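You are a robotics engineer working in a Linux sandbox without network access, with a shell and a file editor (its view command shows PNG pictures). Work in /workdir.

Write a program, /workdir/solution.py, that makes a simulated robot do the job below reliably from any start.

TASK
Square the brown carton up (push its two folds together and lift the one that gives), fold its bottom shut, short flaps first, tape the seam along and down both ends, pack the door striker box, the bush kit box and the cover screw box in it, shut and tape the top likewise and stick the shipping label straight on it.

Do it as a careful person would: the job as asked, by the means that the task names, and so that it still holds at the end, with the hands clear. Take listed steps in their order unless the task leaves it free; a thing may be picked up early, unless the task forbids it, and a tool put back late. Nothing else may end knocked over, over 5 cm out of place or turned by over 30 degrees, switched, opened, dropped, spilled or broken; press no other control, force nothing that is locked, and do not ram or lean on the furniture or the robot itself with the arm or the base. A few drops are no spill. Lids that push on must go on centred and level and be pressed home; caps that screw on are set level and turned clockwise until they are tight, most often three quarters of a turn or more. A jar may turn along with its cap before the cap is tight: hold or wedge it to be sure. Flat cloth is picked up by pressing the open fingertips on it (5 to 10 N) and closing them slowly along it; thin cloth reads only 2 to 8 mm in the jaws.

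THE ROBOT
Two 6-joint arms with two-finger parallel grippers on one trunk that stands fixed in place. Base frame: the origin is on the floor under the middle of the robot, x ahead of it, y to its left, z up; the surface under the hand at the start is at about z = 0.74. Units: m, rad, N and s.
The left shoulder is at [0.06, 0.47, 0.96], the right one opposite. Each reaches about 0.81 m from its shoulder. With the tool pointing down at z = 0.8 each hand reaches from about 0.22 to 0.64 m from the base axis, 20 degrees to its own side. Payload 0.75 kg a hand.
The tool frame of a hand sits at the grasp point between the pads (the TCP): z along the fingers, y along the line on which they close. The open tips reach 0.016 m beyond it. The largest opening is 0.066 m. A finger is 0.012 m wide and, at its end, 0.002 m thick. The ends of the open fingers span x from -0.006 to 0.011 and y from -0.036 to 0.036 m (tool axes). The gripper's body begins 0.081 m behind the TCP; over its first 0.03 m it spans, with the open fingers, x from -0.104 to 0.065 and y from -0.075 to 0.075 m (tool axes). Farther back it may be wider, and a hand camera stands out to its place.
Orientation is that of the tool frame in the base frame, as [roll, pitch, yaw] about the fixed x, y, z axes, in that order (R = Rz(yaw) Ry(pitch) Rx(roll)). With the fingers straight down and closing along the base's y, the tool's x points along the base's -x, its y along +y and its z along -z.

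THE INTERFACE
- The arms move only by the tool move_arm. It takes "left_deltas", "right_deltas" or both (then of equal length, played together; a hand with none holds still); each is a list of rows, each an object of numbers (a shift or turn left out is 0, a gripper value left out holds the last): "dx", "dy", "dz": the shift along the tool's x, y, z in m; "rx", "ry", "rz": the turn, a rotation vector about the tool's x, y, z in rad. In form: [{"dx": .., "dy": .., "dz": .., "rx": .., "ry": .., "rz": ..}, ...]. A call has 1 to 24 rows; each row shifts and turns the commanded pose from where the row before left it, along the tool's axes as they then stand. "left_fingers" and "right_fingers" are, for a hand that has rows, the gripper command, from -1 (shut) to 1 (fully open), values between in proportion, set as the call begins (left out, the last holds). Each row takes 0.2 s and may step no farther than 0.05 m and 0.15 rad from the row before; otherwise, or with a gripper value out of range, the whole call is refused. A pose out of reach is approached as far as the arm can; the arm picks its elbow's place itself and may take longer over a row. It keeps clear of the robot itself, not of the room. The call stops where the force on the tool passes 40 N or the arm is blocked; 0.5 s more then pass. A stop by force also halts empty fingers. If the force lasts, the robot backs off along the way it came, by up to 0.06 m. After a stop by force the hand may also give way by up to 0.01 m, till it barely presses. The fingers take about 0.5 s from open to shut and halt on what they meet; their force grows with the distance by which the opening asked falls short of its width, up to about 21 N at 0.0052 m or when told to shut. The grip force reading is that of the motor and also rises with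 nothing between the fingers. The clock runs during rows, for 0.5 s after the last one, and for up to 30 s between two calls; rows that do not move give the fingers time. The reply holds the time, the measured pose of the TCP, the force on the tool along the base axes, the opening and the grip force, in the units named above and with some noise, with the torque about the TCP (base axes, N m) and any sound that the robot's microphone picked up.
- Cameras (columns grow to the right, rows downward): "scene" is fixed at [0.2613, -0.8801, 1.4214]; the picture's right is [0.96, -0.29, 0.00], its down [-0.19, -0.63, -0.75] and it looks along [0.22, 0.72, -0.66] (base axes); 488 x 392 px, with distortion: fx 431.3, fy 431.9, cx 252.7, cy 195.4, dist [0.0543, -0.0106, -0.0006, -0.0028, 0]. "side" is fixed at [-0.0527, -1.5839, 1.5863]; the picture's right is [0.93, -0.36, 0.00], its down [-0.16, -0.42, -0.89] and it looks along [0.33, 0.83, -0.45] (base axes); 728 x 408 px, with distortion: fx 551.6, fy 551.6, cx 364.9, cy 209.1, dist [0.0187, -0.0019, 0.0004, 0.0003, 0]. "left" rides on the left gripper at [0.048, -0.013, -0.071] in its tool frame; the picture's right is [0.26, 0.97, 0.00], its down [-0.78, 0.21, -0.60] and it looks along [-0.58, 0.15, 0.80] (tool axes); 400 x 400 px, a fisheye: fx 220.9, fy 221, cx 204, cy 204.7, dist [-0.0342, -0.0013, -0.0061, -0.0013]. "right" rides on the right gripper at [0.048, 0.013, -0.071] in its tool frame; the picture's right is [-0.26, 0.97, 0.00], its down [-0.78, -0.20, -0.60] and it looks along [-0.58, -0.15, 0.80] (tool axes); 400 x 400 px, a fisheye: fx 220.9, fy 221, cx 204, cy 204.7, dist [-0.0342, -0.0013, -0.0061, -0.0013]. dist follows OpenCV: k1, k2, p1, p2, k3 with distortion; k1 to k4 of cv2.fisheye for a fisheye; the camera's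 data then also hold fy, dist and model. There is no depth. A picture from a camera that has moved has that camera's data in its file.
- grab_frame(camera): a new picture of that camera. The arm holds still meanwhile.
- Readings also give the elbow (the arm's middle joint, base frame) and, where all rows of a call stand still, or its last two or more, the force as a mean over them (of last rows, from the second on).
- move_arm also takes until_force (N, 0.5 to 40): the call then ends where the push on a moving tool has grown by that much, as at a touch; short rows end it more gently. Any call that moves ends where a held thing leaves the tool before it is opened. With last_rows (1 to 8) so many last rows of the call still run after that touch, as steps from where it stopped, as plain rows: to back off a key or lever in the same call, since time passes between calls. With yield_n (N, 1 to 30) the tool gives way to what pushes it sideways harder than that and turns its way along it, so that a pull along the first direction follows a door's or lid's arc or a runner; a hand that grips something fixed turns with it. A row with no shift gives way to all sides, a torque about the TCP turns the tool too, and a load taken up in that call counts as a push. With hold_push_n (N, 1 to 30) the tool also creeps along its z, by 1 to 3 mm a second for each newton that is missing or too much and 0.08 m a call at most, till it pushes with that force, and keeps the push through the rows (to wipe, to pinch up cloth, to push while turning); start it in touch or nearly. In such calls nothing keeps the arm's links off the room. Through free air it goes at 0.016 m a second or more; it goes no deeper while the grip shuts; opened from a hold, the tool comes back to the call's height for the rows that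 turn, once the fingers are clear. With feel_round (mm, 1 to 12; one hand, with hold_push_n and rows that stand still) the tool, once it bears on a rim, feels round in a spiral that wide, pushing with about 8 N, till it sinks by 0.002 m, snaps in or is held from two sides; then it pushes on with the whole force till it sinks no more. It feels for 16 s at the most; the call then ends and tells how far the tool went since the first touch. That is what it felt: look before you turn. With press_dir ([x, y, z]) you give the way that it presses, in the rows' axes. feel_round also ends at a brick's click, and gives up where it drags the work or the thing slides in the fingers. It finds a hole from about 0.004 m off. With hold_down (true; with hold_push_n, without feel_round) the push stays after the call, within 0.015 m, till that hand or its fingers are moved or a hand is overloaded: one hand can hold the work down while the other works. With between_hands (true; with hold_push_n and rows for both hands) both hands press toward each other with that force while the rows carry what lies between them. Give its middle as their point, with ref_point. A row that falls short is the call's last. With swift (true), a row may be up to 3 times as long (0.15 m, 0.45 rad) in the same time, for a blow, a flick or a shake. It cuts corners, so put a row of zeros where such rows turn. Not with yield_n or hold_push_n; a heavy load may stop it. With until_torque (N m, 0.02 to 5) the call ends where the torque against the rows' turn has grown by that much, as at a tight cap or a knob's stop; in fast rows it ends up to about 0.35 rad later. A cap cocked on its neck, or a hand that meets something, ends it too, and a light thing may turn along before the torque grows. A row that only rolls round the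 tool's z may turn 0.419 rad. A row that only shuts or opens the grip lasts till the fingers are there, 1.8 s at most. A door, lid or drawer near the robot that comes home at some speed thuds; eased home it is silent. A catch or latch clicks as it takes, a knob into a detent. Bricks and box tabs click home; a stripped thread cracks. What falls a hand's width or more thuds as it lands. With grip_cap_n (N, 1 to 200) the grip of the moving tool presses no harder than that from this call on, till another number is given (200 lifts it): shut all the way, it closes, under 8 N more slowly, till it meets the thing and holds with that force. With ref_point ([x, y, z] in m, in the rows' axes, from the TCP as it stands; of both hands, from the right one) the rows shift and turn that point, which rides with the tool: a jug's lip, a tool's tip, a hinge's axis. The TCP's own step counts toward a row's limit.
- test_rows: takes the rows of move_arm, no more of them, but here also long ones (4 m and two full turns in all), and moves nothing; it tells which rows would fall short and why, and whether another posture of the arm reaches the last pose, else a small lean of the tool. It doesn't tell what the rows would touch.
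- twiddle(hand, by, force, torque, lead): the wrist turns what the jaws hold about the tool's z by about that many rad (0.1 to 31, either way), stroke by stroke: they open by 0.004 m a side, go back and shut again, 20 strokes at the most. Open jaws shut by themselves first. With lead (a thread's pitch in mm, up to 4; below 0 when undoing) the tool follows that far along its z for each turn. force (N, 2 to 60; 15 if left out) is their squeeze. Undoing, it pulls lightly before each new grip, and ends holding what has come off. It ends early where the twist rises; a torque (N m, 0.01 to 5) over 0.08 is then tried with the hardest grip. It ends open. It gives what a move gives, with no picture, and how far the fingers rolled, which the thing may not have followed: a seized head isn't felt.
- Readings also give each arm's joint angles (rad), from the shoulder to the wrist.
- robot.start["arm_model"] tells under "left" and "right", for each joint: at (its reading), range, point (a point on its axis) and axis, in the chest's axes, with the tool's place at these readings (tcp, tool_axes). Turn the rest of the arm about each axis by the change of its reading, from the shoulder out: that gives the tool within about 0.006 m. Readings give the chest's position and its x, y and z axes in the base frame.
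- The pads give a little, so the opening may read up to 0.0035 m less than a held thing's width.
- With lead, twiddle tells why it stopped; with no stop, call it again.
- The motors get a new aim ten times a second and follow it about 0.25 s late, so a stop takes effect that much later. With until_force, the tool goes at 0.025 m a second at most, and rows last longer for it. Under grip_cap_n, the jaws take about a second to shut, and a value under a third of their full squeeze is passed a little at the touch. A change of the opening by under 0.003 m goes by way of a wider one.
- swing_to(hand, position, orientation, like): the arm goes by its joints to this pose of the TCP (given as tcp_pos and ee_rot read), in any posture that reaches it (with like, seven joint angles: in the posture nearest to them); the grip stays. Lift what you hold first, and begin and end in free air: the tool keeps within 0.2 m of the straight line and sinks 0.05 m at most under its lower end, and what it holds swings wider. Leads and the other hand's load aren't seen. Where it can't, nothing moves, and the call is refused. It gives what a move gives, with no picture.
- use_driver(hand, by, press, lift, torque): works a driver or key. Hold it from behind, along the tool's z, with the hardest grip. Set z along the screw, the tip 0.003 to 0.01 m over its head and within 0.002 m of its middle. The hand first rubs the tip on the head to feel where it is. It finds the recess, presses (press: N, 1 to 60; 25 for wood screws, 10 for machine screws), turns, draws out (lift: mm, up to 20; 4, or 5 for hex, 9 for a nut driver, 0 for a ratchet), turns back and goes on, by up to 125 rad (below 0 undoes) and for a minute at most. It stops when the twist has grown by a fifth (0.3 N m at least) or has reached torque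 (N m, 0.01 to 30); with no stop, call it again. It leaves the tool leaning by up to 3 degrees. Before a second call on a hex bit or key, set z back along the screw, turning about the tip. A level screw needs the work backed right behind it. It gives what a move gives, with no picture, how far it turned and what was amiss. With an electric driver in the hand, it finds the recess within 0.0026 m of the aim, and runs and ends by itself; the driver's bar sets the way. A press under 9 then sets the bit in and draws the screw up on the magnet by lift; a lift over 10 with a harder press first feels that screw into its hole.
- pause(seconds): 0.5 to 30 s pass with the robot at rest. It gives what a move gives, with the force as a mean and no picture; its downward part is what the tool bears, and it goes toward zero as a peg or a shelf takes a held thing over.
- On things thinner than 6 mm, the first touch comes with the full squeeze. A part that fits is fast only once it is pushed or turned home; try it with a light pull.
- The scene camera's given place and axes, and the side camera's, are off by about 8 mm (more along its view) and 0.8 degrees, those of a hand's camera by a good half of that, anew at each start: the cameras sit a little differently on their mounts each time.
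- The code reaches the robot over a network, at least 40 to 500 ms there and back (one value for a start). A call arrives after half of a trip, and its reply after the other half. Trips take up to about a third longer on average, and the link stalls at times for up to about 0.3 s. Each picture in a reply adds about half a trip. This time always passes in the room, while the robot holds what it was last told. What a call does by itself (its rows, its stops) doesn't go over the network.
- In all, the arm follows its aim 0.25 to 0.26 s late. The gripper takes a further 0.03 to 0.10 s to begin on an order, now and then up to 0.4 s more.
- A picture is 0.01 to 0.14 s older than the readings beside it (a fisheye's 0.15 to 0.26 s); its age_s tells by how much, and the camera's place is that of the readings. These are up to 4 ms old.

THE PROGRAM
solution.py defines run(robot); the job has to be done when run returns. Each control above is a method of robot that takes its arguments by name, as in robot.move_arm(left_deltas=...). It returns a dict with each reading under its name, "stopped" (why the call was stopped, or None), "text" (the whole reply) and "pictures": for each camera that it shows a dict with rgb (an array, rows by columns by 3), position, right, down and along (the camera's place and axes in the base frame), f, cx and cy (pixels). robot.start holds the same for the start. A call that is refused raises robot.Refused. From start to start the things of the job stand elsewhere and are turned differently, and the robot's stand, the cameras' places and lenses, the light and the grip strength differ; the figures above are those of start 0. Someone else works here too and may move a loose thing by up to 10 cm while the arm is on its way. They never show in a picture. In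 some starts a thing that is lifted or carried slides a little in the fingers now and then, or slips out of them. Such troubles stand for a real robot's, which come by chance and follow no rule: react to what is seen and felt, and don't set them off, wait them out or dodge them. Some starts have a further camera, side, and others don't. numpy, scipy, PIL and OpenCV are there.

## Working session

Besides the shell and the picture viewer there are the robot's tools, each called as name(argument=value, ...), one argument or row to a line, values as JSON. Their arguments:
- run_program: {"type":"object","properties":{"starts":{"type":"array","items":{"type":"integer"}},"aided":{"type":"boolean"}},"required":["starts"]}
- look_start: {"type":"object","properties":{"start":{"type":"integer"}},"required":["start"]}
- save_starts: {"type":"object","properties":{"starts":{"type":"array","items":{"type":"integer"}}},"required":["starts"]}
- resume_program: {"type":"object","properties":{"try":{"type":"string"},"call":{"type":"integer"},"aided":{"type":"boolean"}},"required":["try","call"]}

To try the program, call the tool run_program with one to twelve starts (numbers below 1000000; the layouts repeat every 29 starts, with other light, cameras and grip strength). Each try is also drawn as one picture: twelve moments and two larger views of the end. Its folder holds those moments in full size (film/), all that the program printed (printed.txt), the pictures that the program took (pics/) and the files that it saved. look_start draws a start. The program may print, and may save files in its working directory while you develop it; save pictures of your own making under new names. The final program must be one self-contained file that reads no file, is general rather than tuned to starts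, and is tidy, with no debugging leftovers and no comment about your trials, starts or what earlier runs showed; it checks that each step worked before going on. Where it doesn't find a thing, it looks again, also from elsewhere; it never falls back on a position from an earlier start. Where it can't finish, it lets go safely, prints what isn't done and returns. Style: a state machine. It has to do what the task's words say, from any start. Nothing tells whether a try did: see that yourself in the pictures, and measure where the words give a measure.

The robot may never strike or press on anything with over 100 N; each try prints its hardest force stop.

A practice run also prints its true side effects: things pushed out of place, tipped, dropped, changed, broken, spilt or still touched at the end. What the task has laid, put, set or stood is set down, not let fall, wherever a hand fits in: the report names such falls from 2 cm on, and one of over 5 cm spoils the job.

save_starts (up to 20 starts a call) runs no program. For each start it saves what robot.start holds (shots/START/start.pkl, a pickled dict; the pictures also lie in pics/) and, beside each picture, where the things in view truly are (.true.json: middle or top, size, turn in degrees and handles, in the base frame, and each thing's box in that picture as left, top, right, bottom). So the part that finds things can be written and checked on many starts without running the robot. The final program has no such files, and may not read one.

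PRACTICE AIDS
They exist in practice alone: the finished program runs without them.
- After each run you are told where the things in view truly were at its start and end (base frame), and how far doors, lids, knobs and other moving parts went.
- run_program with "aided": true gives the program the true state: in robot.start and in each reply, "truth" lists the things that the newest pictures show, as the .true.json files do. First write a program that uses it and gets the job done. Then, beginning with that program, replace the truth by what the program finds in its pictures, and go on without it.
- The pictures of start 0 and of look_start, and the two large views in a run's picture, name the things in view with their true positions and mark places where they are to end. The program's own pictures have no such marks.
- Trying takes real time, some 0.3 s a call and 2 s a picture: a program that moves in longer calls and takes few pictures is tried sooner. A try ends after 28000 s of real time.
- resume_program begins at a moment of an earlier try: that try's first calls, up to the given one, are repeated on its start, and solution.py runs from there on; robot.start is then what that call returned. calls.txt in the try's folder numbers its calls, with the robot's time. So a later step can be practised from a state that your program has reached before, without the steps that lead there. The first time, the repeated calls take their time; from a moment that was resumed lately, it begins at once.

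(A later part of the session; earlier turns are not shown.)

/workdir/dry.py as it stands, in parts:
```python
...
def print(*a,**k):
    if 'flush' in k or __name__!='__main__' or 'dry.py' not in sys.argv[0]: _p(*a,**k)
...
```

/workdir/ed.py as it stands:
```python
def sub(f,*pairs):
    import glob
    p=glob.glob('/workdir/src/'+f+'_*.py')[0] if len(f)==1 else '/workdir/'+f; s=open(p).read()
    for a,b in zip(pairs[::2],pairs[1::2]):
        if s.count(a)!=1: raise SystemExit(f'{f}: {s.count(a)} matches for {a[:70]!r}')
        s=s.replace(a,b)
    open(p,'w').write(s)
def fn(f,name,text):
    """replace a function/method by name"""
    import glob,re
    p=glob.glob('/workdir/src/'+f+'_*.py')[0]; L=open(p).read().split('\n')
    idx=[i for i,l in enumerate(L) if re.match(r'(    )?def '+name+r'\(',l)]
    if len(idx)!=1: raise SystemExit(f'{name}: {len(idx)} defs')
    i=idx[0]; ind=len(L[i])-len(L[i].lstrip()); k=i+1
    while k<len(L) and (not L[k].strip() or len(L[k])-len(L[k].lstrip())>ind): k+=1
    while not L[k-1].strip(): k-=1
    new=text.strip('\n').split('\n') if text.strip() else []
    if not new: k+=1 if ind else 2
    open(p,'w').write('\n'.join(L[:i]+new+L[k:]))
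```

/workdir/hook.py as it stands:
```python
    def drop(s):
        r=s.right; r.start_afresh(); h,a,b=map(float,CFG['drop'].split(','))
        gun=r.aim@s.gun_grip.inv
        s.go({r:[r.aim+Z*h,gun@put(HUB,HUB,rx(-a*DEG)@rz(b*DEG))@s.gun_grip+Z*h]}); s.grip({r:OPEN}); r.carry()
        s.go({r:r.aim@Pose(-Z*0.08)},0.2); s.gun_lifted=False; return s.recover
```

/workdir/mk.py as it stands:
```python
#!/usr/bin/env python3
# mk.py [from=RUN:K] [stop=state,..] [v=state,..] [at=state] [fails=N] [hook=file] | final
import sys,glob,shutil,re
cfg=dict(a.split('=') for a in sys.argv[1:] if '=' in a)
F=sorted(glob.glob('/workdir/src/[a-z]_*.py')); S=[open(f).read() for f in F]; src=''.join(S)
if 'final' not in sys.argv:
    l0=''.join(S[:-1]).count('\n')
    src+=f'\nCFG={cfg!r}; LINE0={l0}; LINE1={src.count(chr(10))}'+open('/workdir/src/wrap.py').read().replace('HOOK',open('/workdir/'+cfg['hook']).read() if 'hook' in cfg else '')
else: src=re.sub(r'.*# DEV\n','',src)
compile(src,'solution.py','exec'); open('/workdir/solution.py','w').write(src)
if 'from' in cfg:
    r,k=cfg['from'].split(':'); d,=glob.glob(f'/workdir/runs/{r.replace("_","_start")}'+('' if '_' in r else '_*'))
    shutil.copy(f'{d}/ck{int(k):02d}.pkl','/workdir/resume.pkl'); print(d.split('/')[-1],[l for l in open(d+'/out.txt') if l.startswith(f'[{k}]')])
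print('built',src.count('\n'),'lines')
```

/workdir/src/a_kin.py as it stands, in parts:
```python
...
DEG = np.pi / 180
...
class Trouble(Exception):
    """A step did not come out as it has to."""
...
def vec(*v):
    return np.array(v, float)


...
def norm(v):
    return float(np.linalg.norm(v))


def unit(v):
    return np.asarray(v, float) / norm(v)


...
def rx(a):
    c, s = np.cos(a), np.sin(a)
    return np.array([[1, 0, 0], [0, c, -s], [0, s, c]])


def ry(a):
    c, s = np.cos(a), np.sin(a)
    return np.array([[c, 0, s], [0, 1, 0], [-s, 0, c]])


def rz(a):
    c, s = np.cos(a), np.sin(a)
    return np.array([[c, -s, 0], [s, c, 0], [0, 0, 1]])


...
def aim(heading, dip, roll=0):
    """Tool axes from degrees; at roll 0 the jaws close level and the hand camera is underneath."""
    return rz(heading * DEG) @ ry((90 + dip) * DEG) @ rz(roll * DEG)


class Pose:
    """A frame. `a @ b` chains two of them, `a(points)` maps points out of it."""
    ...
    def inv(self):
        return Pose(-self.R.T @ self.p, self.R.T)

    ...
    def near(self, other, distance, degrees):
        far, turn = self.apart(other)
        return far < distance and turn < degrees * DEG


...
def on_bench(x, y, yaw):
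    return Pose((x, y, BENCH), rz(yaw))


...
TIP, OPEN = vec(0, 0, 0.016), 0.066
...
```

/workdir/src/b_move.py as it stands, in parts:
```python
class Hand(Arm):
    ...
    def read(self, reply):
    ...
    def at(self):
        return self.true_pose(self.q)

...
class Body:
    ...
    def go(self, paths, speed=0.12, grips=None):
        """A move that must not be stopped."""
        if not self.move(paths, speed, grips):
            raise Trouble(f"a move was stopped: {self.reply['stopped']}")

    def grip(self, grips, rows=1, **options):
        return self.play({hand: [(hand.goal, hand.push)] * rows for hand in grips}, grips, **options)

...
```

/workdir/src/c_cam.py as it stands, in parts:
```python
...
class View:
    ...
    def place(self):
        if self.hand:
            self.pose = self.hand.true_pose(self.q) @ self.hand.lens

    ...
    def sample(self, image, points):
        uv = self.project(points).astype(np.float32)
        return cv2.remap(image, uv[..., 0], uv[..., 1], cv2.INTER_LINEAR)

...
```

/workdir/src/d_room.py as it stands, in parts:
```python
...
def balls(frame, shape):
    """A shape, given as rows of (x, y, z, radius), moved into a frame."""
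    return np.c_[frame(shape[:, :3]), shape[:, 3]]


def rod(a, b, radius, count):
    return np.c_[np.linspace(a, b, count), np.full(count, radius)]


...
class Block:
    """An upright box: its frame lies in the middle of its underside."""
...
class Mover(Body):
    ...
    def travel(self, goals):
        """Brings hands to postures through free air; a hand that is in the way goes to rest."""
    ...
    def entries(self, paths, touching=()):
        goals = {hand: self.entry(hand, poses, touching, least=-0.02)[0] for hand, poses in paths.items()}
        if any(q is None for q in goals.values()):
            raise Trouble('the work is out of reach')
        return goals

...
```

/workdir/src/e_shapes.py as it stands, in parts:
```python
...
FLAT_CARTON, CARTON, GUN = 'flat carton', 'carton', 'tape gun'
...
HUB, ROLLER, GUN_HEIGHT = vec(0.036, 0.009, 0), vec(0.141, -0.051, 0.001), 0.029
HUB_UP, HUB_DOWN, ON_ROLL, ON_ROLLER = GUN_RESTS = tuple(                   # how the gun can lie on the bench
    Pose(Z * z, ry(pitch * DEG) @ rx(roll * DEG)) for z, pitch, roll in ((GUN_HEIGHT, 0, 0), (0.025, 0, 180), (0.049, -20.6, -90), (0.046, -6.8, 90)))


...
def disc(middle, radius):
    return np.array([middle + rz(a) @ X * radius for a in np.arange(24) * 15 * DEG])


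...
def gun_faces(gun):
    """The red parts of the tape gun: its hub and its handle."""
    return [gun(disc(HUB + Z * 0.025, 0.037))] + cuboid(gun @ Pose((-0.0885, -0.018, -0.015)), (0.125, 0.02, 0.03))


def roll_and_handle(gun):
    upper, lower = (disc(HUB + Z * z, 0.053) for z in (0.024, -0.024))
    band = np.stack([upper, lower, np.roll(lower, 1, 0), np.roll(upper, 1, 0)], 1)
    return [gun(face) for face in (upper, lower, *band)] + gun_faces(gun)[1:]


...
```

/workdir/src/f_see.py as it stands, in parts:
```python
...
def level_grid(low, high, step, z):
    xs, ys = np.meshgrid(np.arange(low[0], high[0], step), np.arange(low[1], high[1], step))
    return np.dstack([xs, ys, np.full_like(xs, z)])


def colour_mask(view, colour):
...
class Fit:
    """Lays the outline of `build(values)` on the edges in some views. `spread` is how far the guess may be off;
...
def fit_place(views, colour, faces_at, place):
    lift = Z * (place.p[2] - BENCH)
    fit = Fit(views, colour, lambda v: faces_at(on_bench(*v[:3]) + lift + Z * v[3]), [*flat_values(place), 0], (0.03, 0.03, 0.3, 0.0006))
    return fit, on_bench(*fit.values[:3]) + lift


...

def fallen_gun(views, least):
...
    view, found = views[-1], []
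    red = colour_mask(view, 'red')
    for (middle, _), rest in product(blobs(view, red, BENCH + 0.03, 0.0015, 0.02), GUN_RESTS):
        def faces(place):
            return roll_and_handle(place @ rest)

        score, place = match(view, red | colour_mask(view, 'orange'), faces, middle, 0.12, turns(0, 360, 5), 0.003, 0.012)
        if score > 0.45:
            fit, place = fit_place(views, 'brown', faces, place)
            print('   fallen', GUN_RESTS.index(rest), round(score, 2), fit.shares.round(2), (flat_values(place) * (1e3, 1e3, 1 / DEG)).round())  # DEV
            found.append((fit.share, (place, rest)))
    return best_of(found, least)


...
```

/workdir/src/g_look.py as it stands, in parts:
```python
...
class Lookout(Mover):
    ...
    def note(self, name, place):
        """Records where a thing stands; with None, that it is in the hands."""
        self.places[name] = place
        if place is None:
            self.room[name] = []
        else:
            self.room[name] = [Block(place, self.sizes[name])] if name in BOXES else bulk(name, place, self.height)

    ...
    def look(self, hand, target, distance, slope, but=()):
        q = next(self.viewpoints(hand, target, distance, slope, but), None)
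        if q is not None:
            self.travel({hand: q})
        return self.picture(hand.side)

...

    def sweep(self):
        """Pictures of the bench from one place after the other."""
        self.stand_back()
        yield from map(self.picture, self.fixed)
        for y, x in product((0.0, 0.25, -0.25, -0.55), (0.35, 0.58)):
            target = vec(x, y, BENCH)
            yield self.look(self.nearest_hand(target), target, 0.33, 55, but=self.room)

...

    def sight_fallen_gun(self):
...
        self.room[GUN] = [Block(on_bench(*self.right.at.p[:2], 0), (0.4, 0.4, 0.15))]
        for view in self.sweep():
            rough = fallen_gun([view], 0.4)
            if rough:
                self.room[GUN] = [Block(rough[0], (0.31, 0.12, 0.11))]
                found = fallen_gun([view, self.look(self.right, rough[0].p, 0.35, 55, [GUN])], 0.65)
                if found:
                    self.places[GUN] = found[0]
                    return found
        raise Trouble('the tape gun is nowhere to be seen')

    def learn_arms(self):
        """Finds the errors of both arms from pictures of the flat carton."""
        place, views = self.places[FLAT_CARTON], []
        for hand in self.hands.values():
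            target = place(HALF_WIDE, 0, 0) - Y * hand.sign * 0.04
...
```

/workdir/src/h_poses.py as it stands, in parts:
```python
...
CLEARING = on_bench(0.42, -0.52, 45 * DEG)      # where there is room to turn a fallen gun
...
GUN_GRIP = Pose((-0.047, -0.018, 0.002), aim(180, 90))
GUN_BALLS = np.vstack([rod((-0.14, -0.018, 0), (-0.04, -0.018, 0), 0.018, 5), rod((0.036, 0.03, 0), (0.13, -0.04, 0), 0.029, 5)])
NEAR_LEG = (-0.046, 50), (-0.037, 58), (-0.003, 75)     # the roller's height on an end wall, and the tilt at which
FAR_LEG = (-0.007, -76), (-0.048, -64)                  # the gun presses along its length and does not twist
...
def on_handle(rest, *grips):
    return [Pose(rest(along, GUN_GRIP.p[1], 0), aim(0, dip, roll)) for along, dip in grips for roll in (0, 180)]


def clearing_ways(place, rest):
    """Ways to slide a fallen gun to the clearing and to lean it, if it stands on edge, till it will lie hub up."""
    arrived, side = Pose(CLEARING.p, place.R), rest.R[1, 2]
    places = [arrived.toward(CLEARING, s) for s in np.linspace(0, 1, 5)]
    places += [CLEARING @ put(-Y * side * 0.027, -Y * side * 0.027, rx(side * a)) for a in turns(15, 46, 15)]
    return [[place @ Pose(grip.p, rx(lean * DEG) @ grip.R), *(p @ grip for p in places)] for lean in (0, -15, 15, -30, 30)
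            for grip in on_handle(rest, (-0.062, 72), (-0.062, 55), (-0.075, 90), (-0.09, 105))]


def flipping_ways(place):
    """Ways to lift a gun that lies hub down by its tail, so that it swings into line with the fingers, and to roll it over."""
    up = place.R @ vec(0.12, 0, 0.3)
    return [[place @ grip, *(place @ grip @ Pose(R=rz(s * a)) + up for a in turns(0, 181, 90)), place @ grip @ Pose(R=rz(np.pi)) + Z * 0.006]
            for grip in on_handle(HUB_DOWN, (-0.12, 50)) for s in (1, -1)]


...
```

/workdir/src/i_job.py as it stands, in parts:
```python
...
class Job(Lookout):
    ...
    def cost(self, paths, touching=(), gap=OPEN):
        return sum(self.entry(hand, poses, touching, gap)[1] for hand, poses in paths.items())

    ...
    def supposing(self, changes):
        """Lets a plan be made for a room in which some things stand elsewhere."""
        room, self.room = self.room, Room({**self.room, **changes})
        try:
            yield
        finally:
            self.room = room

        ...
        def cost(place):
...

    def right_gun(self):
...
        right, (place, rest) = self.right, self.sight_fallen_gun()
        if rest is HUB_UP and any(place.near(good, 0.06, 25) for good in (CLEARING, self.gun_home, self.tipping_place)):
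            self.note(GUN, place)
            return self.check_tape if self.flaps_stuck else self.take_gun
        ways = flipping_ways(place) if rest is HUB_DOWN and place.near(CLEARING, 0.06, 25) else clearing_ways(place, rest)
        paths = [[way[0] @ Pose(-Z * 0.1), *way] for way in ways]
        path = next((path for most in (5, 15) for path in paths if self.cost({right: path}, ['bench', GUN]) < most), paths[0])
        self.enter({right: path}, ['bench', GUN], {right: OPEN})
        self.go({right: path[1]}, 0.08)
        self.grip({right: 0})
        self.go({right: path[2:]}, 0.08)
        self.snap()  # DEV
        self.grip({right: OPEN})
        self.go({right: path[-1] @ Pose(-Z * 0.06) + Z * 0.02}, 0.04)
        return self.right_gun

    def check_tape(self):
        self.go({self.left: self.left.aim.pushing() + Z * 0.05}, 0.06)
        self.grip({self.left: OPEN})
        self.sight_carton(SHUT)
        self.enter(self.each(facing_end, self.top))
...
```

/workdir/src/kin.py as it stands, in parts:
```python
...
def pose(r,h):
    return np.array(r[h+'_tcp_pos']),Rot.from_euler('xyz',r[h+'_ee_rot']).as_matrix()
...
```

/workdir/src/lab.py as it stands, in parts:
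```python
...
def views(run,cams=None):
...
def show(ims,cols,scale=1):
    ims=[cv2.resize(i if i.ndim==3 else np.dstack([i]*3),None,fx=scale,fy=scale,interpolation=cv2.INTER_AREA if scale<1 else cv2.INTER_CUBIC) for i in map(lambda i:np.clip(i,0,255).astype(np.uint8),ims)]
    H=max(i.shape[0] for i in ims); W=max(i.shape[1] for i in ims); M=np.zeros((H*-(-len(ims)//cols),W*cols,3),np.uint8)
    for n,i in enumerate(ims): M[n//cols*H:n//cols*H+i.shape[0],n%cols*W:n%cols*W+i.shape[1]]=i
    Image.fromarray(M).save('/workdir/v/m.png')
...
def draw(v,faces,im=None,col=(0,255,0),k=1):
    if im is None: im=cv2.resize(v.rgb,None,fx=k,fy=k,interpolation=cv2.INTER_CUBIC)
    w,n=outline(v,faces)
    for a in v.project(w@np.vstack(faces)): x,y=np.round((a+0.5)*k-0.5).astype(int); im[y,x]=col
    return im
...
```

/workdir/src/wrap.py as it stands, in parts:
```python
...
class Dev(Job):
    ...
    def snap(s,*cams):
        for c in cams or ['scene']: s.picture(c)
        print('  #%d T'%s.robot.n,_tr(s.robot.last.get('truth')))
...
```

View /workdir/v/m.png

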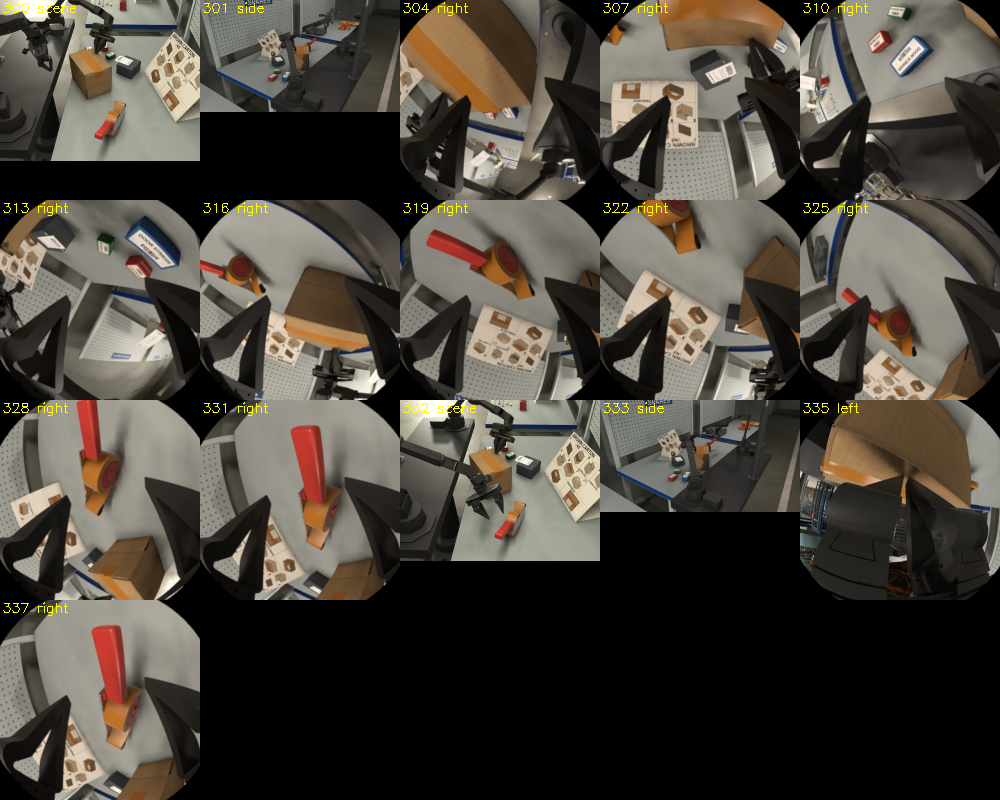

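```bash
cd /workdir && export OMP_NUM_THREADS=1 OPENBLAS_NUM_THREADS=1 && cat > /tmp/t1.py <<'E'
exec(open('/workdir/src/lab.py').read())
V={v.n:v for v in views('090_38')}
t=V[331].truth['red tape gun']; print(t); d=np.array(t['handles'][0])-t['centre']; print(np.degrees(np.arcsin(d[2]/norm(d)))-np.degrees(np.arctan(17/93.4)))
vs=[V[n] for n in (319,325,328,331)]
f=Fit(vs,'brown',lambda v:roll_and_handle(on_bench(*v[:3])@Pose(Z*v[3],ry(v[4])@rx(v[5]))),(.502,-.451,71*DEG,.077,.5,-np.pi/2),(.02,.02,.1,.01,.2,.1)); print(f.shares,f.values*(1e3,1e3,57.3,1e3,57.3,57.3))
v=f.values; show([draw(w,roll_and_handle(on_bench(*v[:3])@Pose(Z*v[3],ry(v[4])@rx(v[5])))) for w in vs[:2]],2,1)
E
python3 /tmp/t1.py
```

```text
{'name': 'red tape gun', 'centre': [0.502, -0.451, 0.817], 'size': [0.307, 0.125, 0.058], 'yaw': 71.0, 'tilt': 90, 'foot_top_z': [0.694, 0.94], 'handles': [[0.476, -0.524, 0.873]]}
25.538334943368618
[0.76893939 0.69047619 0.8442623  0.87179487] [ 498.53938076 -448.94228795   71.73441571   76.67125677   24.33395669  -90.02896205]
```

```bash
cd /workdir && export OMP_NUM_THREADS=1 OPENBLAS_NUM_THREADS=1 && python3 - <<'E'
from ed import *
sub('e',"""HUB_UP, HUB_DOWN, ON_ROLL, ON_ROLLER = GUN_RESTS = tuple(                   # how the gun can lie on the bench
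    Pose(Z * z, ry(pitch * DEG) @ rx(roll * DEG)) for z, pitch, roll in ((GUN_HEIGHT, 0, 0), (0.025, 0, 180), (0.049, -20.6, -90), (0.046, -6.8, 90)))
""","""GUN_RESTS = [Pose(Z * z, ry(pitch * DEG) @ rx(roll * DEG)) for z, pitch, roll in        # how the gun can lie on the bench
             ((GUN_HEIGHT, 0, 0), (0.025, 0, 180), (0.049, -20.6, -90), (0.077, 25, -90), (0.046, -6.8, 90))]
HUB_UP, HUB_DOWN = GUN_RESTS[:2]
GUN_BALLS = np.vstack([rod((-0.14, -0.018, 0), (-0.04, -0.018, 0), 0.018, 5), rod((0.036, 0.03, 0), (0.13, -0.04, 0), 0.029, 5)])
""")
sub('h',"GUN_BALLS = np.vstack([rod((-0.14, -0.018, 0), (-0.04, -0.018, 0), 0.018, 5), rod((0.036, 0.03, 0), (0.13, -0.04, 0), 0.029, 5)])\n","",
"(-0.062, 55)","(-0.062, 60)","aim(0, dip, roll)) for along","aim(0, dip - np.arcsin(rest.R[2, 0]) / DEG, roll))\n            for along")
sub('g',"def sweep(self):","def sweep(self, ys=(0.0, 0.25, -0.25, -0.55)):","product((0.0, 0.25, -0.25, -0.55), (0.35","product(ys, (0.35")
fn('g','sight_fallen_gun','''
    def sight_fallen_gun(self):
        """Goes and finds the gun's place and rest after it has left the fingers."""
        def noted(views, least):
            found = fallen_gun(views, least)
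            if found:
                self.room[GUN] = [Block(found[0], (0.31, 0.12, balls(found[1], GUN_BALLS)[:, 2:].sum(1).max()))]
            return found

        self.room[GUN] = [Block(on_bench(*self.right.at.p[:2], 0), (0.4, 0.4, 0.16))]
        for view in self.sweep((-0.5, -0.75, -0.25, 0.1)):
            rough = noted([view], 0.4)
            found = rough and noted([view, self.look(self.right, rough[0].p + Z * 0.04, 0.33, 55, [GUN])], 0.65)
            if found:
                return found
        raise Trouble('the tape gun is nowhere to be seen')
''')
fn('i','right_gun','''
    def right_gun(self):
        """Finds a gun that has left the fingers and brings it, step by step, to lie as it is gripped."""
        right, (place, rest) = self.right, self.sight_fallen_gun()
        if rest is HUB_UP and any(place.near(good, 0.06, 25) for good in (CLEARING, self.gun_home, self.tipping_place)):
            self.note(GUN, place)
            return self.check_tape if self.flaps_stuck else self.take_gun
        ways = flipping_ways(place) if rest is HUB_DOWN and place.near(CLEARING, 0.06, 25) else clearing_ways(place, rest)
        back, up = Pose(-Z * 0.05), Z * 1.3 * self.room[GUN][0].half[2]
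        paths = [[way[0] @ back + up, way[0] @ back, *way] for way in ways]
        with self.supposing({GUN: []}):
            path = next((path for most in (5, 15) for path in paths if self.cost({right: path}, ['bench']) < most), paths[0])
            goals = self.entries({right: path}, ['bench'])
        self.travel(goals)
        self.go({right: path[1:3]}, 0.08)
        self.grip({right: 0})
        self.go({right: path[3:]}, 0.08)
        self.snap()  # DEV
        self.grip({right: OPEN})
        self.go({right: [path[-1] @ back, path[-1] @ back + Z * 0.05]}, 0.04)
        return self.right_gun
''')
E
./mk.py from=086_38:16 v=right_gun stop=check_tape fails=0 hook=hook.py at=drop skip=0 drop=0.06,35,0
```

```text
086_start38 ['[16] trouble #289\n']
built 2532 lines
```

resume_program(
  try="086_start38",
  call=289,
  aided=true,
)

```text
start 38: the program ran to its end; ended at 567 s after 47 calls; force stops 0; side effects: sp carton back bottom is still touched; picture: runs/091_start38/film.png
truly, at the start (base frame, m): door striker box middle [0.343, 0.218, 0.761], turned 108.0 degrees; brown carton inside top [0.358, -0.144, 0.818], turned -85.0 degrees; bush kit box middle [0.407, 0.068, 0.758], turned 161.0 degrees; cover screw box middle [0.487, 0.19, 0.755], turned -140.0 degrees; shipping label middle [0.575, 0.057, 0.815], turned -123.0 degrees; brown carton back wall middle [0.416, -0.29, 0.751], turned to 178.0 degrees (shut 90.0, open 0.0); brown carton back top flap middle [0.504, -0.282, 0.751], turned to 0.0 degrees (shut 90.0, open 0.0); brown carton right wall middle [0.419, -0.325, 0.744], turned to 2.0 degrees (shut 90.0, open 0.0); brown carton back bottom flap middle [0.327, -0.297, 0.751], turned to 0.0 degrees (shut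 90.0, open 0.0); brown carton left wall middle [0.399, -0.105, 0.748], turned to 2.0 degrees (shut 90.0, open 0.0); brown carton front top flap middle [0.491, -0.132, 0.742], turned to 0.0 degrees (shut 90.0, open 0.0); brown carton right top flap middle [0.503, -0.317, 0.744], turned to -0.0 degrees (shut 90.0, open 0.0); brown carton left top flap middle [0.484, -0.098, 0.748], turned to 0.0 degrees (shut 90.0, open 0.0); brown carton front bottom flap middle [0.314, -0.148, 0.742], turned to 0.0 degrees (shut 90.0, open 0.0); brown carton right bottom flap middle [0.334, -0.332, 0.744], turned to -0.0 degrees (shut 90.0, open 0.0); brown carton left bottom flap middle [0.315, -0.113, 0.748], turned to 0.0 degrees (shut 90.0, open 0.0)
truly, at the end (base frame, m): brown carton middle [0.31, -0.133, 0.866], turned -59.0 degrees; door striker box middle [0.343, 0.218, 0.761], turned 108.0 degrees; brown carton inside top [0.376, -0.093, 0.911], turned -59.0 degrees; bush kit box middle [0.442, 0.299, 0.758], turned -89.0 degrees; cover screw box middle [0.487, 0.19, 0.755], turned -140.0 degrees; shipping label middle [0.575, 0.057, 0.815], turned -123.0 degrees; brown carton back bottom flap middle [0.412, -0.078, 0.917], turned to 90.2 degrees (shut 90.0, open 0.0); brown carton left bottom flap middle [0.338, -0.033, 0.913], turned to 89.9 degrees (shut 90.0, open 0.0); brown carton back wall middle [0.444, -0.058, 0.866], turned to 92.2 degrees (shut 90.0, open 0.0); brown carton front bottom flap middle [0.343, -0.113, 0.917], turned to 89.9 degrees (shut 90.0, open 0.0); brown carton left wall middle [0.32, 0.0, 0.866], turned to 87.8 degrees (shut 90.0, open 0.0); brown carton right bottom flap middle [0.416, -0.158, 0.913], turned to 89.9 degrees (shut 90.0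, open 0.0); brown carton back top flap middle [0.445, -0.058, 0.778], turned to -0.4 degrees (shut 90.0, open 0.0); brown carton right wall middle [0.435, -0.191, 0.866], turned to 87.8 degrees (shut 90.0, open 0.0); brown carton left top flap middle [0.32, 0.0, 0.781], turned to 0.0 degrees (shut 90.0, open 0.0); brown carton front top flap middle [0.311, -0.133, 0.778], turned to 1.2 degrees (shut 90.0, open 0.0)
truly, parts that move: brown carton back wall turns from 90 (shut) to 0 (open) degrees: 178 at the start, 92.1 to 178 on the way, 92.2 at the end; brown carton back top flap turns from 90 (shut) to 0 (open) degrees: 0 at the start, -0.5 to 0 on the way, -0.4 at the end; brown carton right wall turns from 90 (shut) to 0 (open) degrees: 2 at the start, 2 to 87.9 on the way, 87.8 at the end; brown carton back bottom flap turns from 90 (shut) to 0 (open) degrees: 0 at the start, 0 to 90.3 on the way, 90.2 at the end; brown carton left wall turns from 90 (shut) to 0 (open) degrees: 2 at the start, 2 to 87.9 on the way, 87.8 at the end; brown carton front top flap turns from 90 (shut) to 0 (open) degrees: 0 at the start, 0 to 1.3 on the way, 1.2 at the end; brown carton right top flap turns from 90 (shut) to 0 (open) degrees: -0 at the start, -0 to -0 on the way, -0 at the end; brown carton left top flap turns from 90 (shut) to 0 (open) degrees: 0 at the start, 0 to 0 on the way, 0 at the end
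```

```bash
cd /workdir && cut -c1-130 runs/091_start38/out.txt | uniq | grep -v 'fallen.*\[0\.[0-6]' | head -50; ./pv.py 091 5 0.5 right_gun | tail -1
```

```text
[16] drop #289 t476 r0
[17] recover #292 t481 r7
[18] right_gun #296 t485 r13
   fallen 3 0.48 [0.76] [ 498. -453.   71.]
   fallen 3 0.59 [0.79 0.78] [ 498. -449.   71.]
   fallen 3 0.69 [0.73 0.86] [ 498. -449.   72.]
  #305 L699 r(483,-495,860)e(1,0,1)F(1,-1,1)g66.0
  #306 L700 r(483,-495,860)e(0,0,-1)F(0,1,3)g33.7
  #307 L701 r(451,-620,844)e(-1,2,-2)F(-8,4,-1)g33.7
  #308 T yaw-59 tilt90 bbf=90.2 fbf=90.1 in[0.376,-0.093,0.911] lbf=89.9 lw=87.9 rbf=89.9 rw=87.9
  #309 L703 r(451,-620,844)e(-1,1,-1)F(-7,4,-1)g66.0
  #310 L704 r(479,-640,930)e(0,1,-2)F(9,-4,0)g65.6
[19] right_gun #310 t516 r55
   fallen 0 0.5 [0.85] [ 507. -660.   54.]
   fallen 1 0.49 [0.76] [ 509. -675.   70.]
   fallen 0 0.5 [0.86] [ 507. -660.   54.]
   fallen 1 0.48 [0.75] [ 510. -676.   70.]
   fallen 0 0.69 [0.97] [ 465. -578.   55.]
   fallen 0 0.7 [0.97] [ 465. -578.   55.]
   fallen 0 0.77 [0.97 0.94] [ 465. -577.   55.]
   fallen 1 0.68 [0.74 0.56] [ 462. -575.   72.]
   fallen 0 0.77 [0.97 0.94] [ 465. -577.   55.]
   fallen 1 0.66 [0.78 0.56] [ 462. -575.   72.]
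  #324 L699 r(444,-638,769)e(-2,0,-1)F(0,0,2)g65.6
  #325 L700 r(444,-638,769)e(-3,1,-2)F(2,0,2)g21.8
  #326 L701 r(389,-577,769)e(-1,2,-1)F(3,-1,-5)g21.8
  #327 T yaw-59 tilt90 bbf=90.2 fbf=90 in[0.376,-0.093,0.911] lbf=89.9 lw=87.8 rbf=89.9 rw=87.8
  #328 L703 r(389,-577,769)e(0,3,0)F(3,0,-2)g65.6
  #329 L704 r(378,-587,867)e(-1,-1,1)F(0,-1,-2)g65.6
[20] right_gun #329 t556 r109
   fallen 0 0.46 [0.96] [ 418. -520.   46.]
   fallen 0 0.76 [0.89 0.95] [ 418. -516.   44.]
   fallen 0 0.81 [0.91 0.96] [ 419. -516.   44.]
[21] check_tape #334 t564 r125
  #336 T yaw-59 tilt90 bbf=90.2 fbf=89.9 ftf=1.2 in[0.376,-0.093,0.911] lbf=89.9 lw=87.8 rbf=89.9 rw=87.8
END t564 r129 left: 7
```

View /workdir/v/m.png

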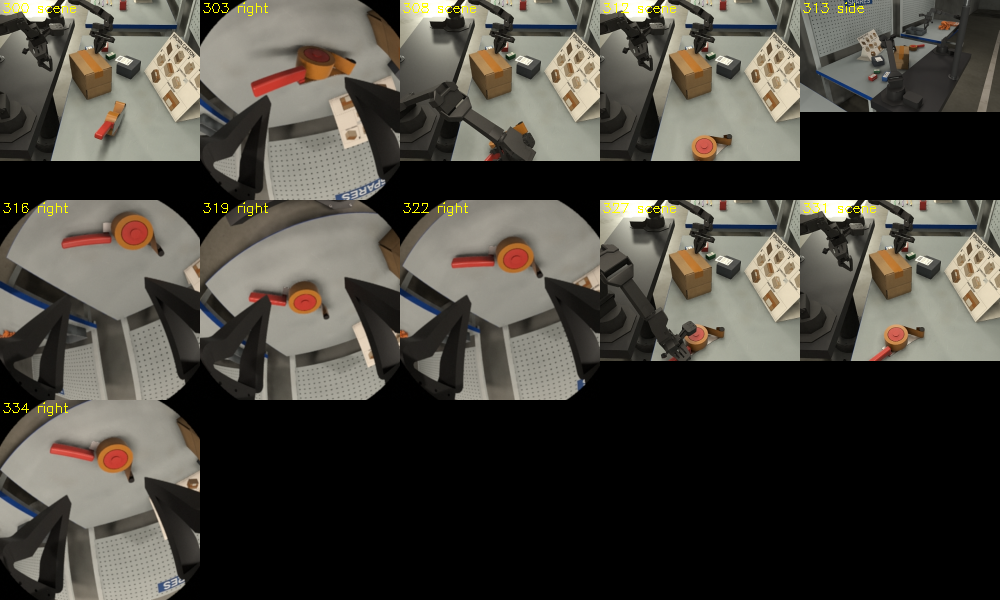

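```bash
cd /workdir && export OMP_NUM_THREADS=1 OPENBLAS_NUM_THREADS=1 && python3 - <<'E'
from ed import *
fn('g','sight_fallen_gun','''
    def sight_fallen_gun(self):
        """Goes and finds the gun's place and rest after it has left the fingers."""
        def noted(view, least):
            found = fallen_gun(view, least)
            if found:
                self.room[GUN] = [Block(found[0], (0.31, 0.12, balls(found[1], GUN_BALLS)[:, 2:].sum(1).max()))]
            return found

        self.room[GUN] = [Block(on_bench(*self.right.at.p[:2], 0), (0.4, 0.4, 0.16))]
        for view in self.sweep((-0.5, -0.75, -0.25, 0.1)):
            rough = noted(view, 0.45)
            found = rough and noted(self.look(self.right, rough[0].p + Z * 0.04, 0.33, 55, [GUN]), 0.7)
            if found:
                return found
        raise Trouble('the tape gun is nowhere to be seen')
''')
sub('f','''def fallen_gun(views, least):
    """The gun's place and rest, however it lies; None if the last of the views does not show it."""
    view, found = views[-1], []
    red = colour_mask(view, 'red')
''','''def fallen_gun(view, least):
    """The gun's place and rest, however it lies, or None."""
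    red, found = colour_mask(view, 'red'), []
''',"fit_place(views, 'brown', faces, place)","fit_place([view], 'brown', faces, place)")
E
cat >> hook.py <<'E'
    faked=0
    def sight_fallen_gun(s):
        p,r=super().sight_fallen_gun()
        if r is HUB_UP and p.near(CLEARING,.04,25) and not s.faked: s.faked=1; return p@Pose(-Y*.036),HUB_DOWN
        return p,r
E
./mk.py from=086_38:16 v=right_gun stop=check_tape fails=0 hook=hook.py at=drop skip=0 drop=0.05,32,-25
```

```text
086_start38 ['[16] trouble #289\n']
built 2536 lines
```

resume_program(
  try="086_start38",
  call=289,
  aided=true,
)

```text
start 38: the program ran to its end; ended at 480 s after 8 calls; force stops 0; side effects: sp carton back bottom is still touched; sp gun is still touched; picture: runs/092_start38/film.png
truly, at the start (base frame, m): door striker box middle [0.343, 0.218, 0.761], turned 108.0 degrees; brown carton inside top [0.358, -0.144, 0.818], turned -85.0 degrees; bush kit box middle [0.407, 0.068, 0.758], turned 161.0 degrees; cover screw box middle [0.487, 0.19, 0.755], turned -140.0 degrees; shipping label middle [0.575, 0.057, 0.815], turned -123.0 degrees; brown carton back wall middle [0.416, -0.29, 0.751], turned to 178.0 degrees (shut 90.0, open 0.0); brown carton back top flap middle [0.504, -0.282, 0.751], turned to 0.0 degrees (shut 90.0, open 0.0); brown carton right wall middle [0.419, -0.325, 0.744], turned to 2.0 degrees (shut 90.0, open 0.0); brown carton back bottom flap middle [0.327, -0.297, 0.751], turned to 0.0 degrees (shut 90.0, open 0.0); brown carton left wall middle [0.399, -0.105, 0.748], turned to 2.0 degrees (shut 90.0, open 0.0); brown carton front top flap middle [0.491, -0.132, 0.742], turned to 0.0 degrees (shut 90.0, open 0.0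); brown carton right top flap middle [0.503, -0.317, 0.744], turned to -0.0 degrees (shut 90.0, open 0.0); brown carton left top flap middle [0.484, -0.098, 0.748], turned to 0.0 degrees (shut 90.0, open 0.0); brown carton front bottom flap middle [0.314, -0.148, 0.742], turned to 0.0 degrees (shut 90.0, open 0.0); brown carton right bottom flap middle [0.334, -0.332, 0.744], turned to -0.0 degrees (shut 90.0, open 0.0); brown carton left bottom flap middle [0.315, -0.113, 0.748], turned to 0.0 degrees (shut 90.0, open 0.0)
truly, at the end (base frame, m): brown carton middle [0.31, -0.133, 0.866], turned -59.0 degrees; door striker box middle [0.343, 0.218, 0.761], turned 108.0 degrees; brown carton inside top [0.376, -0.094, 0.911], turned -59.0 degrees; bush kit box middle [0.442, 0.299, 0.758], turned -89.0 degrees; cover screw box middle [0.487, 0.19, 0.755], turned -140.0 degrees; shipping label middle [0.575, 0.057, 0.815], turned -123.0 degrees; brown carton back bottom flap middle [0.412, -0.078, 0.917], turned to 90.3 degrees (shut 90.0, open 0.0); brown carton left bottom flap middle [0.338, -0.033, 0.913], turned to 90.0 degrees (shut 90.0, open 0.0); brown carton back wall middle [0.444, -0.058, 0.866], turned to 92.1 degrees (shut 90.0, open 0.0); brown carton front bottom flap middle [0.343, -0.113, 0.917], turned to 90.1 degrees (shut 90.0, open 0.0); brown carton left wall middle [0.32, 0.0, 0.866], turned to 87.9 degrees (shut 90.0, open 0.0); brown carton right bottom flap middle [0.416, -0.158, 0.913], turned to 90.0 degrees (shut 90.0, open 0.0); brown carton back top flap middle [0.445, -0.058, 0.778], turned to -0.5 degrees (shut 90.0, open 0.0); red tape gun middle [0.494, -0.431, 0.813], turned 84.0 degrees; brown carton right wall middle [0.435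, -0.192, 0.866], turned to 87.9 degrees (shut 90.0, open 0.0); brown carton left top flap middle [0.319, 0.0, 0.781], turned to 0.0 degrees (shut 90.0, open 0.0)
truly, parts that move: brown carton back wall turns from 90 (shut) to 0 (open) degrees: 178 at the start, 92.1 to 178 on the way, 92.1 at the end; brown carton back top flap turns from 90 (shut) to 0 (open) degrees: 0 at the start, -0.5 to 0 on the way, -0.5 at the end; brown carton right wall turns from 90 (shut) to 0 (open) degrees: 2 at the start, 2 to 87.9 on the way, 87.9 at the end; brown carton back bottom flap turns from 90 (shut) to 0 (open) degrees: 0 at the start, 0 to 90.3 on the way, 90.3 at the end; brown carton left wall turns from 90 (shut) to 0 (open) degrees: 2 at the start, 2 to 87.9 on the way, 87.9 at the end; brown carton front top flap turns from 90 (shut) to 0 (open) degrees: 0 at the start, 0 to 0 on the way, 0 at the end; brown carton right top flap turns from 90 (shut) to 0 (open) degrees: -0 at the start, -0 to -0 on the way, -0 at the end; brown carton left top flap turns from 90 (shut) to 0 (open) degrees: 0 at the start, 0 to 0 on the way, 0 at the end
```

```bash
cd /workdir && sed -n 2p runs/092_start38/out.txt; ./mk.py from=086_38:16 v=right_gun stop=check_tape fails=0 hook=hook.py at=drop skip=0 drop=0.06,35,0
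```

```text
drop: the right hand cannot follow its path at [ 0.489 -0.576  0.884]
086_start38 ['[16] trouble #289\n']
built 2536 lines
```

resume_program(
  try="086_start38",
  call=289,
  aided=true,
)

```text
start 38: the program ran to its end; ended at 628 s after 83 calls; force stops 0; side effects: sp carton back bottom is still touched; picture: runs/093_start38/film.png
truly, at the start (base frame, m): door striker box middle [0.343, 0.218, 0.761], turned 108.0 degrees; brown carton inside top [0.358, -0.144, 0.818], turned -85.0 degrees; bush kit box middle [0.407, 0.068, 0.758], turned 161.0 degrees; cover screw box middle [0.487, 0.19, 0.755], turned -140.0 degrees; shipping label middle [0.575, 0.057, 0.815], turned -123.0 degrees; brown carton back wall middle [0.416, -0.29, 0.751], turned to 178.0 degrees (shut 90.0, open 0.0); brown carton back top flap middle [0.504, -0.282, 0.751], turned to 0.0 degrees (shut 90.0, open 0.0); brown carton right wall middle [0.419, -0.325, 0.744], turned to 2.0 degrees (shut 90.0, open 0.0); brown carton back bottom flap middle [0.327, -0.297, 0.751], turned to 0.0 degrees (shut 90.0, open 0.0); brown carton left wall middle [0.399, -0.105, 0.748], turned to 2.0 degrees (shut 90.0, open 0.0); brown carton front top flap middle [0.491, -0.132, 0.742], turned to 0.0 degrees (shut 90.0, open 0.0); brown carton right top flap middle [0.503, -0.317, 0.744], turned to -0.0 degrees (shut 90.0, open 0.0); brown carton left top flap middle [0.484, -0.098, 0.748], turned to 0.0 degrees (shut 90.0, open 0.0); brown carton front bottom flap middle [0.314, -0.148, 0.742], turned to 0.0 degrees (shut 90.0, open 0.0); brown carton right bottom flap middle [0.334, -0.332, 0.744], turned to -0.0 degrees (shut 90.0, open 0.0); brown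 carton left bottom flap middle [0.315, -0.113, 0.748], turned to 0.0 degrees (shut 90.0, open 0.0)
truly, at the end (base frame, m): brown carton middle [0.31, -0.133, 0.866], turned -59.0 degrees; door striker box middle [0.343, 0.218, 0.761], turned 108.0 degrees; brown carton inside top [0.376, -0.093, 0.911], turned -59.0 degrees; bush kit box middle [0.442, 0.299, 0.758], turned -89.0 degrees; cover screw box middle [0.487, 0.19, 0.755], turned -140.0 degrees; shipping label middle [0.575, 0.057, 0.815], turned -123.0 degrees; brown carton back bottom flap middle [0.412, -0.078, 0.917], turned to 90.2 degrees (shut 90.0, open 0.0); brown carton left bottom flap middle [0.338, -0.033, 0.913], turned to 89.9 degrees (shut 90.0, open 0.0); brown carton back wall middle [0.444, -0.058, 0.866], turned to 92.2 degrees (shut 90.0, open 0.0); brown carton right bottom flap middle [0.416, -0.158, 0.913], turned to 89.9 degrees (shut 90.0, open 0.0); brown carton front bottom flap middle [0.343, -0.113, 0.917], turned to 89.7 degrees (shut 90.0, open 0.0); brown carton left wall middle [0.32, 0.0, 0.866], turned to 87.8 degrees (shut 90.0, open 0.0); brown carton right wall middle [0.435, -0.191, 0.866], turned to 87.8 degrees (shut 90.0, open 0.0); brown carton back top flap middle [0.445, -0.058, 0.778], turned to -0.3 degrees (shut 90.0, open 0.0); brown carton left top flap middle [0.32, 0.0, 0.781], turned to 0.0 degrees (shut 90.0, open 0.0); brown carton front top flap middle [0.311, -0.133, 0.778], turned to 1.1 degrees (shut 90.0, open 0.0)
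truly, parts that move: brown carton back wall turns from 90 (shut) to 0 (open) degrees: 178 at the start, 92.1 to 178 on the way, 92.2 at the end; brown carton back top flap turns from 90 (shut) to 0 (open) degrees: 0 at the start, -0.5 to 0 on the way, -0.3 at the end; brown carton right wall turns from 90 (shut) to 0 (open) degrees: 2 at the start, 2 to 87.9 on the way, 87.8 at the end; brown carton back bottom flap turns from 90 (shut) to 0 (open) degrees: 0 at the start, 0 to 90.3 on the way, 90.2 at the end; brown carton left wall turns from 90 (shut) to 0 (open) degrees: 2 at the start, 2 to 87.9 on the way, 87.8 at the end; brown carton front top flap turns from 90 (shut) to 0 (open) degrees: 0 at the start, 0 to 1.3 on the way, 1.1 at the end; brown carton right top flap turns from 90 (shut) to 0 (open) degrees: -0 at the start, -0 to -0 on the way, -0 at the end; brown carton left top flap turns from 90 (shut) to 0 (open) degrees: 0 at the start, 0 to 0 on the way, 0 at the end
```

```bash
cd /workdir && cut -c1-130 runs/093_start38/out.txt | grep -v 'fallen.*\[0\.[0-6]' | grep -v ' T yaw' | uniq -f3 | sed -n 11,70p; ./pv.py 093 6 0.45 322-372 | tail -1
```

```text
   fallen 0 0.82 [0.95] [ 472. -581.   56.]
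   fallen 0 0.79 [0.93] [ 472. -582.   56.]
  #318 L699 r(453,-643,769)e(0,0,0)F(1,-1,2)g65.6
[20] right_gun #323 t545 r91
   fallen 0 0.77 [0.93] [ 417. -521.   44.]
   fallen 0 0.81 [0.94] [ 417. -521.   45.]
  #330 L699 r(344,-618,765)e(-2,0,-1)F(0,-1,2)g66.0
[21] right_gun #337 t582 r137
right_gun: the tape gun is nowhere to be seen
   at Trouble [('right_gun', 688), ('sight_fallen_gun', 1019), ('sight_fallen_gun', -297)]
[22] trouble #370
[23] recover #370 t627 r202
END t627 r204 left: 7
```

View /workdir/v/m.png

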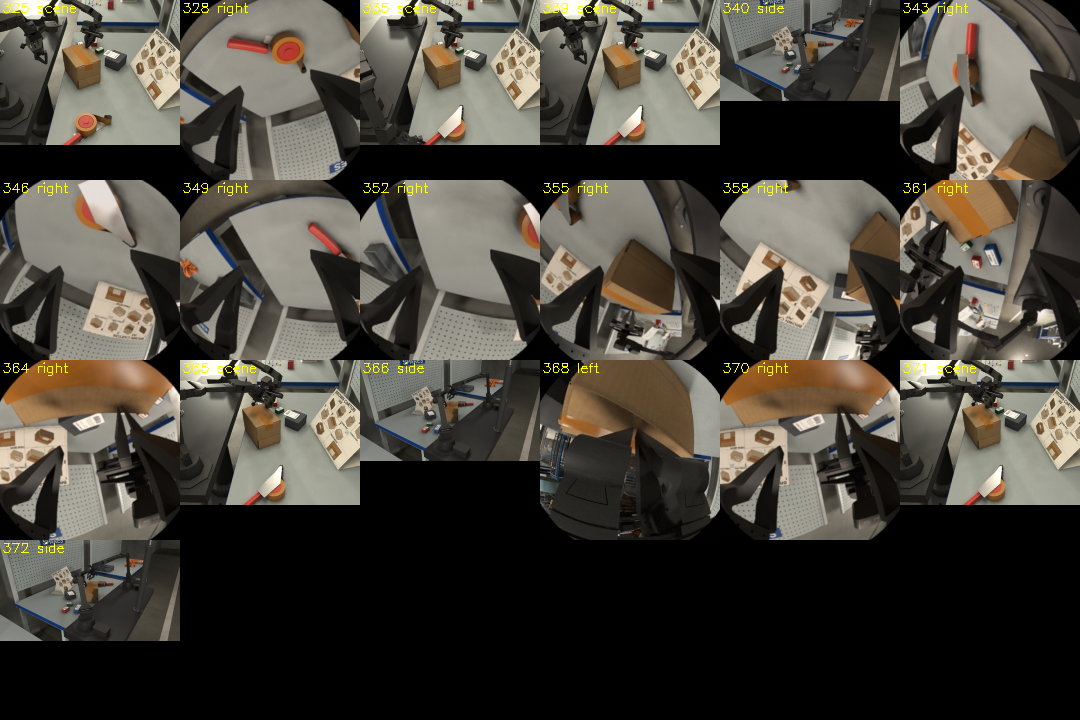

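```bash
cd /workdir && export OMP_NUM_THREADS=1 OPENBLAS_NUM_THREADS=1 && cat > /tmp/t1.py <<'E'
exec(open('/workdir/src/lab.py').read())
V={v.n:v for v in views('093_38')}
t=[v.truth['red tape gun'] for n,v in V.items() if n>338 and 'red tape gun' in v.truth][0]; print(t)
g=Pose(t['centre'],rz(t['yaw']*DEG)@rx(np.pi))+vec(-.003,.002,0)
ims=[V[n].sample(V[n].rgb,g(level_grid((-.16,-.1),(.17,.1),.001,-.029))) for n in (339,343,346)]
for i in ims: i[100,:]=i[:,160]=(0,255,0); i[::20,::20]=(0,0,255)
show(ims,3,1.2)
E
python3 /tmp/t1.py
```

```text
{'name': 'red tape gun', 'centre': [0.449, -0.536, 0.767], 'size': [0.307, 0.125, 0.058], 'yaw': 46.0, 'tilt': 176, 'foot_top_z': [0.727, 0.808], 'handles': [[0.371, -0.59, 0.761]]}
```

View /workdir/v/m.png

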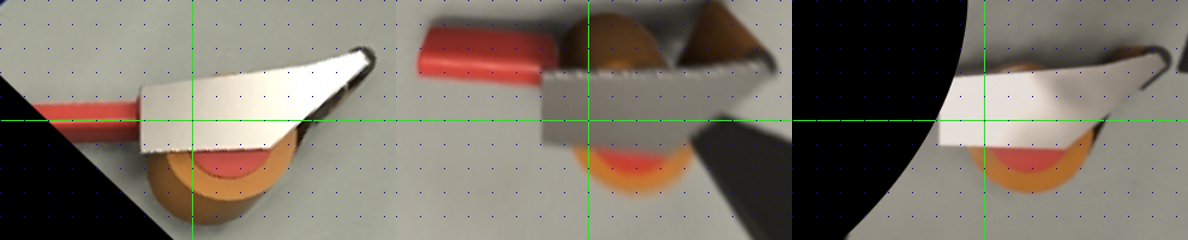

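```bash
cd /workdir && export OMP_NUM_THREADS=1 OPENBLAS_NUM_THREADS=1 && python3 - <<'E'
from ed import *
fn('e','roll_and_handle','''
def roll_and_handle(gun, eye):
    """What an eye sees of them; from one side, a grey plate hides most of the roll."""
    edge = 0.024 if unit(gun.inv(eye))[2] < -0.6 else -1
    upper, lower = (rim[rim[:, 1] > edge - 0.002] for rim in (disc(HUB + Z * z, 0.053) for z in (0.024, -0.024)))
    band = np.stack([upper, lower, np.roll(lower, 1, 0), np.roll(upper, 1, 0)], 1)
    return [gun(face) for face in (upper, lower, *band)] + gun_faces(gun)[1:]
''')
sub('e',"(0.025, 0, 180)","(0.027, -3.8, 180)")
sub('f',"roll_and_handle(place @ rest)","roll_and_handle(place @ rest, view.pose.p)","BENCH + 0.03, 0.0015, 0.02","BENCH + 0.03, 0.001, 0.02","score > 0.45","score > 0.4")
sub('g',"0.04, 0.33, 55, [GUN]","0.04, 0.33, 65, [GUN]","target, 0.33, 55, but=self.room","target, 0.4, 55, but=self.room")
E
cat > /tmp/t1.py <<'E'
exec(open('/workdir/src/lab.py').read())
for run,ns in (('093_38',(339,343,346,349,355)),('090_38',(300,316,325)),('091_38',(312,316))):
  V={v.n:v for v in views(run)}
  for n in ns:
    import io,contextlib
    with contextlib.redirect_stdout(io.StringIO()) as o: r=fallen_gun(V[n],0.45)
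    L=sorted(set(o.getvalue().split('\n')[:-1]),key=lambda l:-float(l.split('[')[1].split(']')[0])); print(n,*[l[9:] for l in L[:3]])
E
python3 /tmp/t1.py;  ./mk.py from=086_38:16 v=right_gun stop=check_tape fails=0 hook=hook.py at=drop skip=0 drop=0.06,35,0
```

```text
339
343  1 0.46 [0.71] [ 449. -534.   45.]  2 0.46 [0.31] [ 431. -589. -172.]
346
349
355
300  3 0.48 [0.77] [ 498. -453.   71.]  2 0.4 [0.46] [ 490. -424. -114.]  4 0.41 [0.33] [ 484. -457. -107.]
316  3 0.59 [0.83] [ 495. -448.   71.]  4 0.65 [0.55] [ 532. -423.  177.]  2 0.68 [0.43] [ 541. -419. -172.]
325  4 0.57 [0.46] [ 534. -444.  149.]  2 0.6 [0.45] [ 541. -457.  143.]  4 0.59 [0.44] [ 534. -444.  151.]
312  3 0.41 [0.73] [ 488. -588.  109.]
316  0 0.78 [0.94] [ 466. -576.   55.]  0 0.82 [0.94] [ 466. -576.   55.]  1 0.63 [0.41] [ 461. -574.   73.]
086_start38 ['[16] trouble #289\n']
built 2538 lines
```

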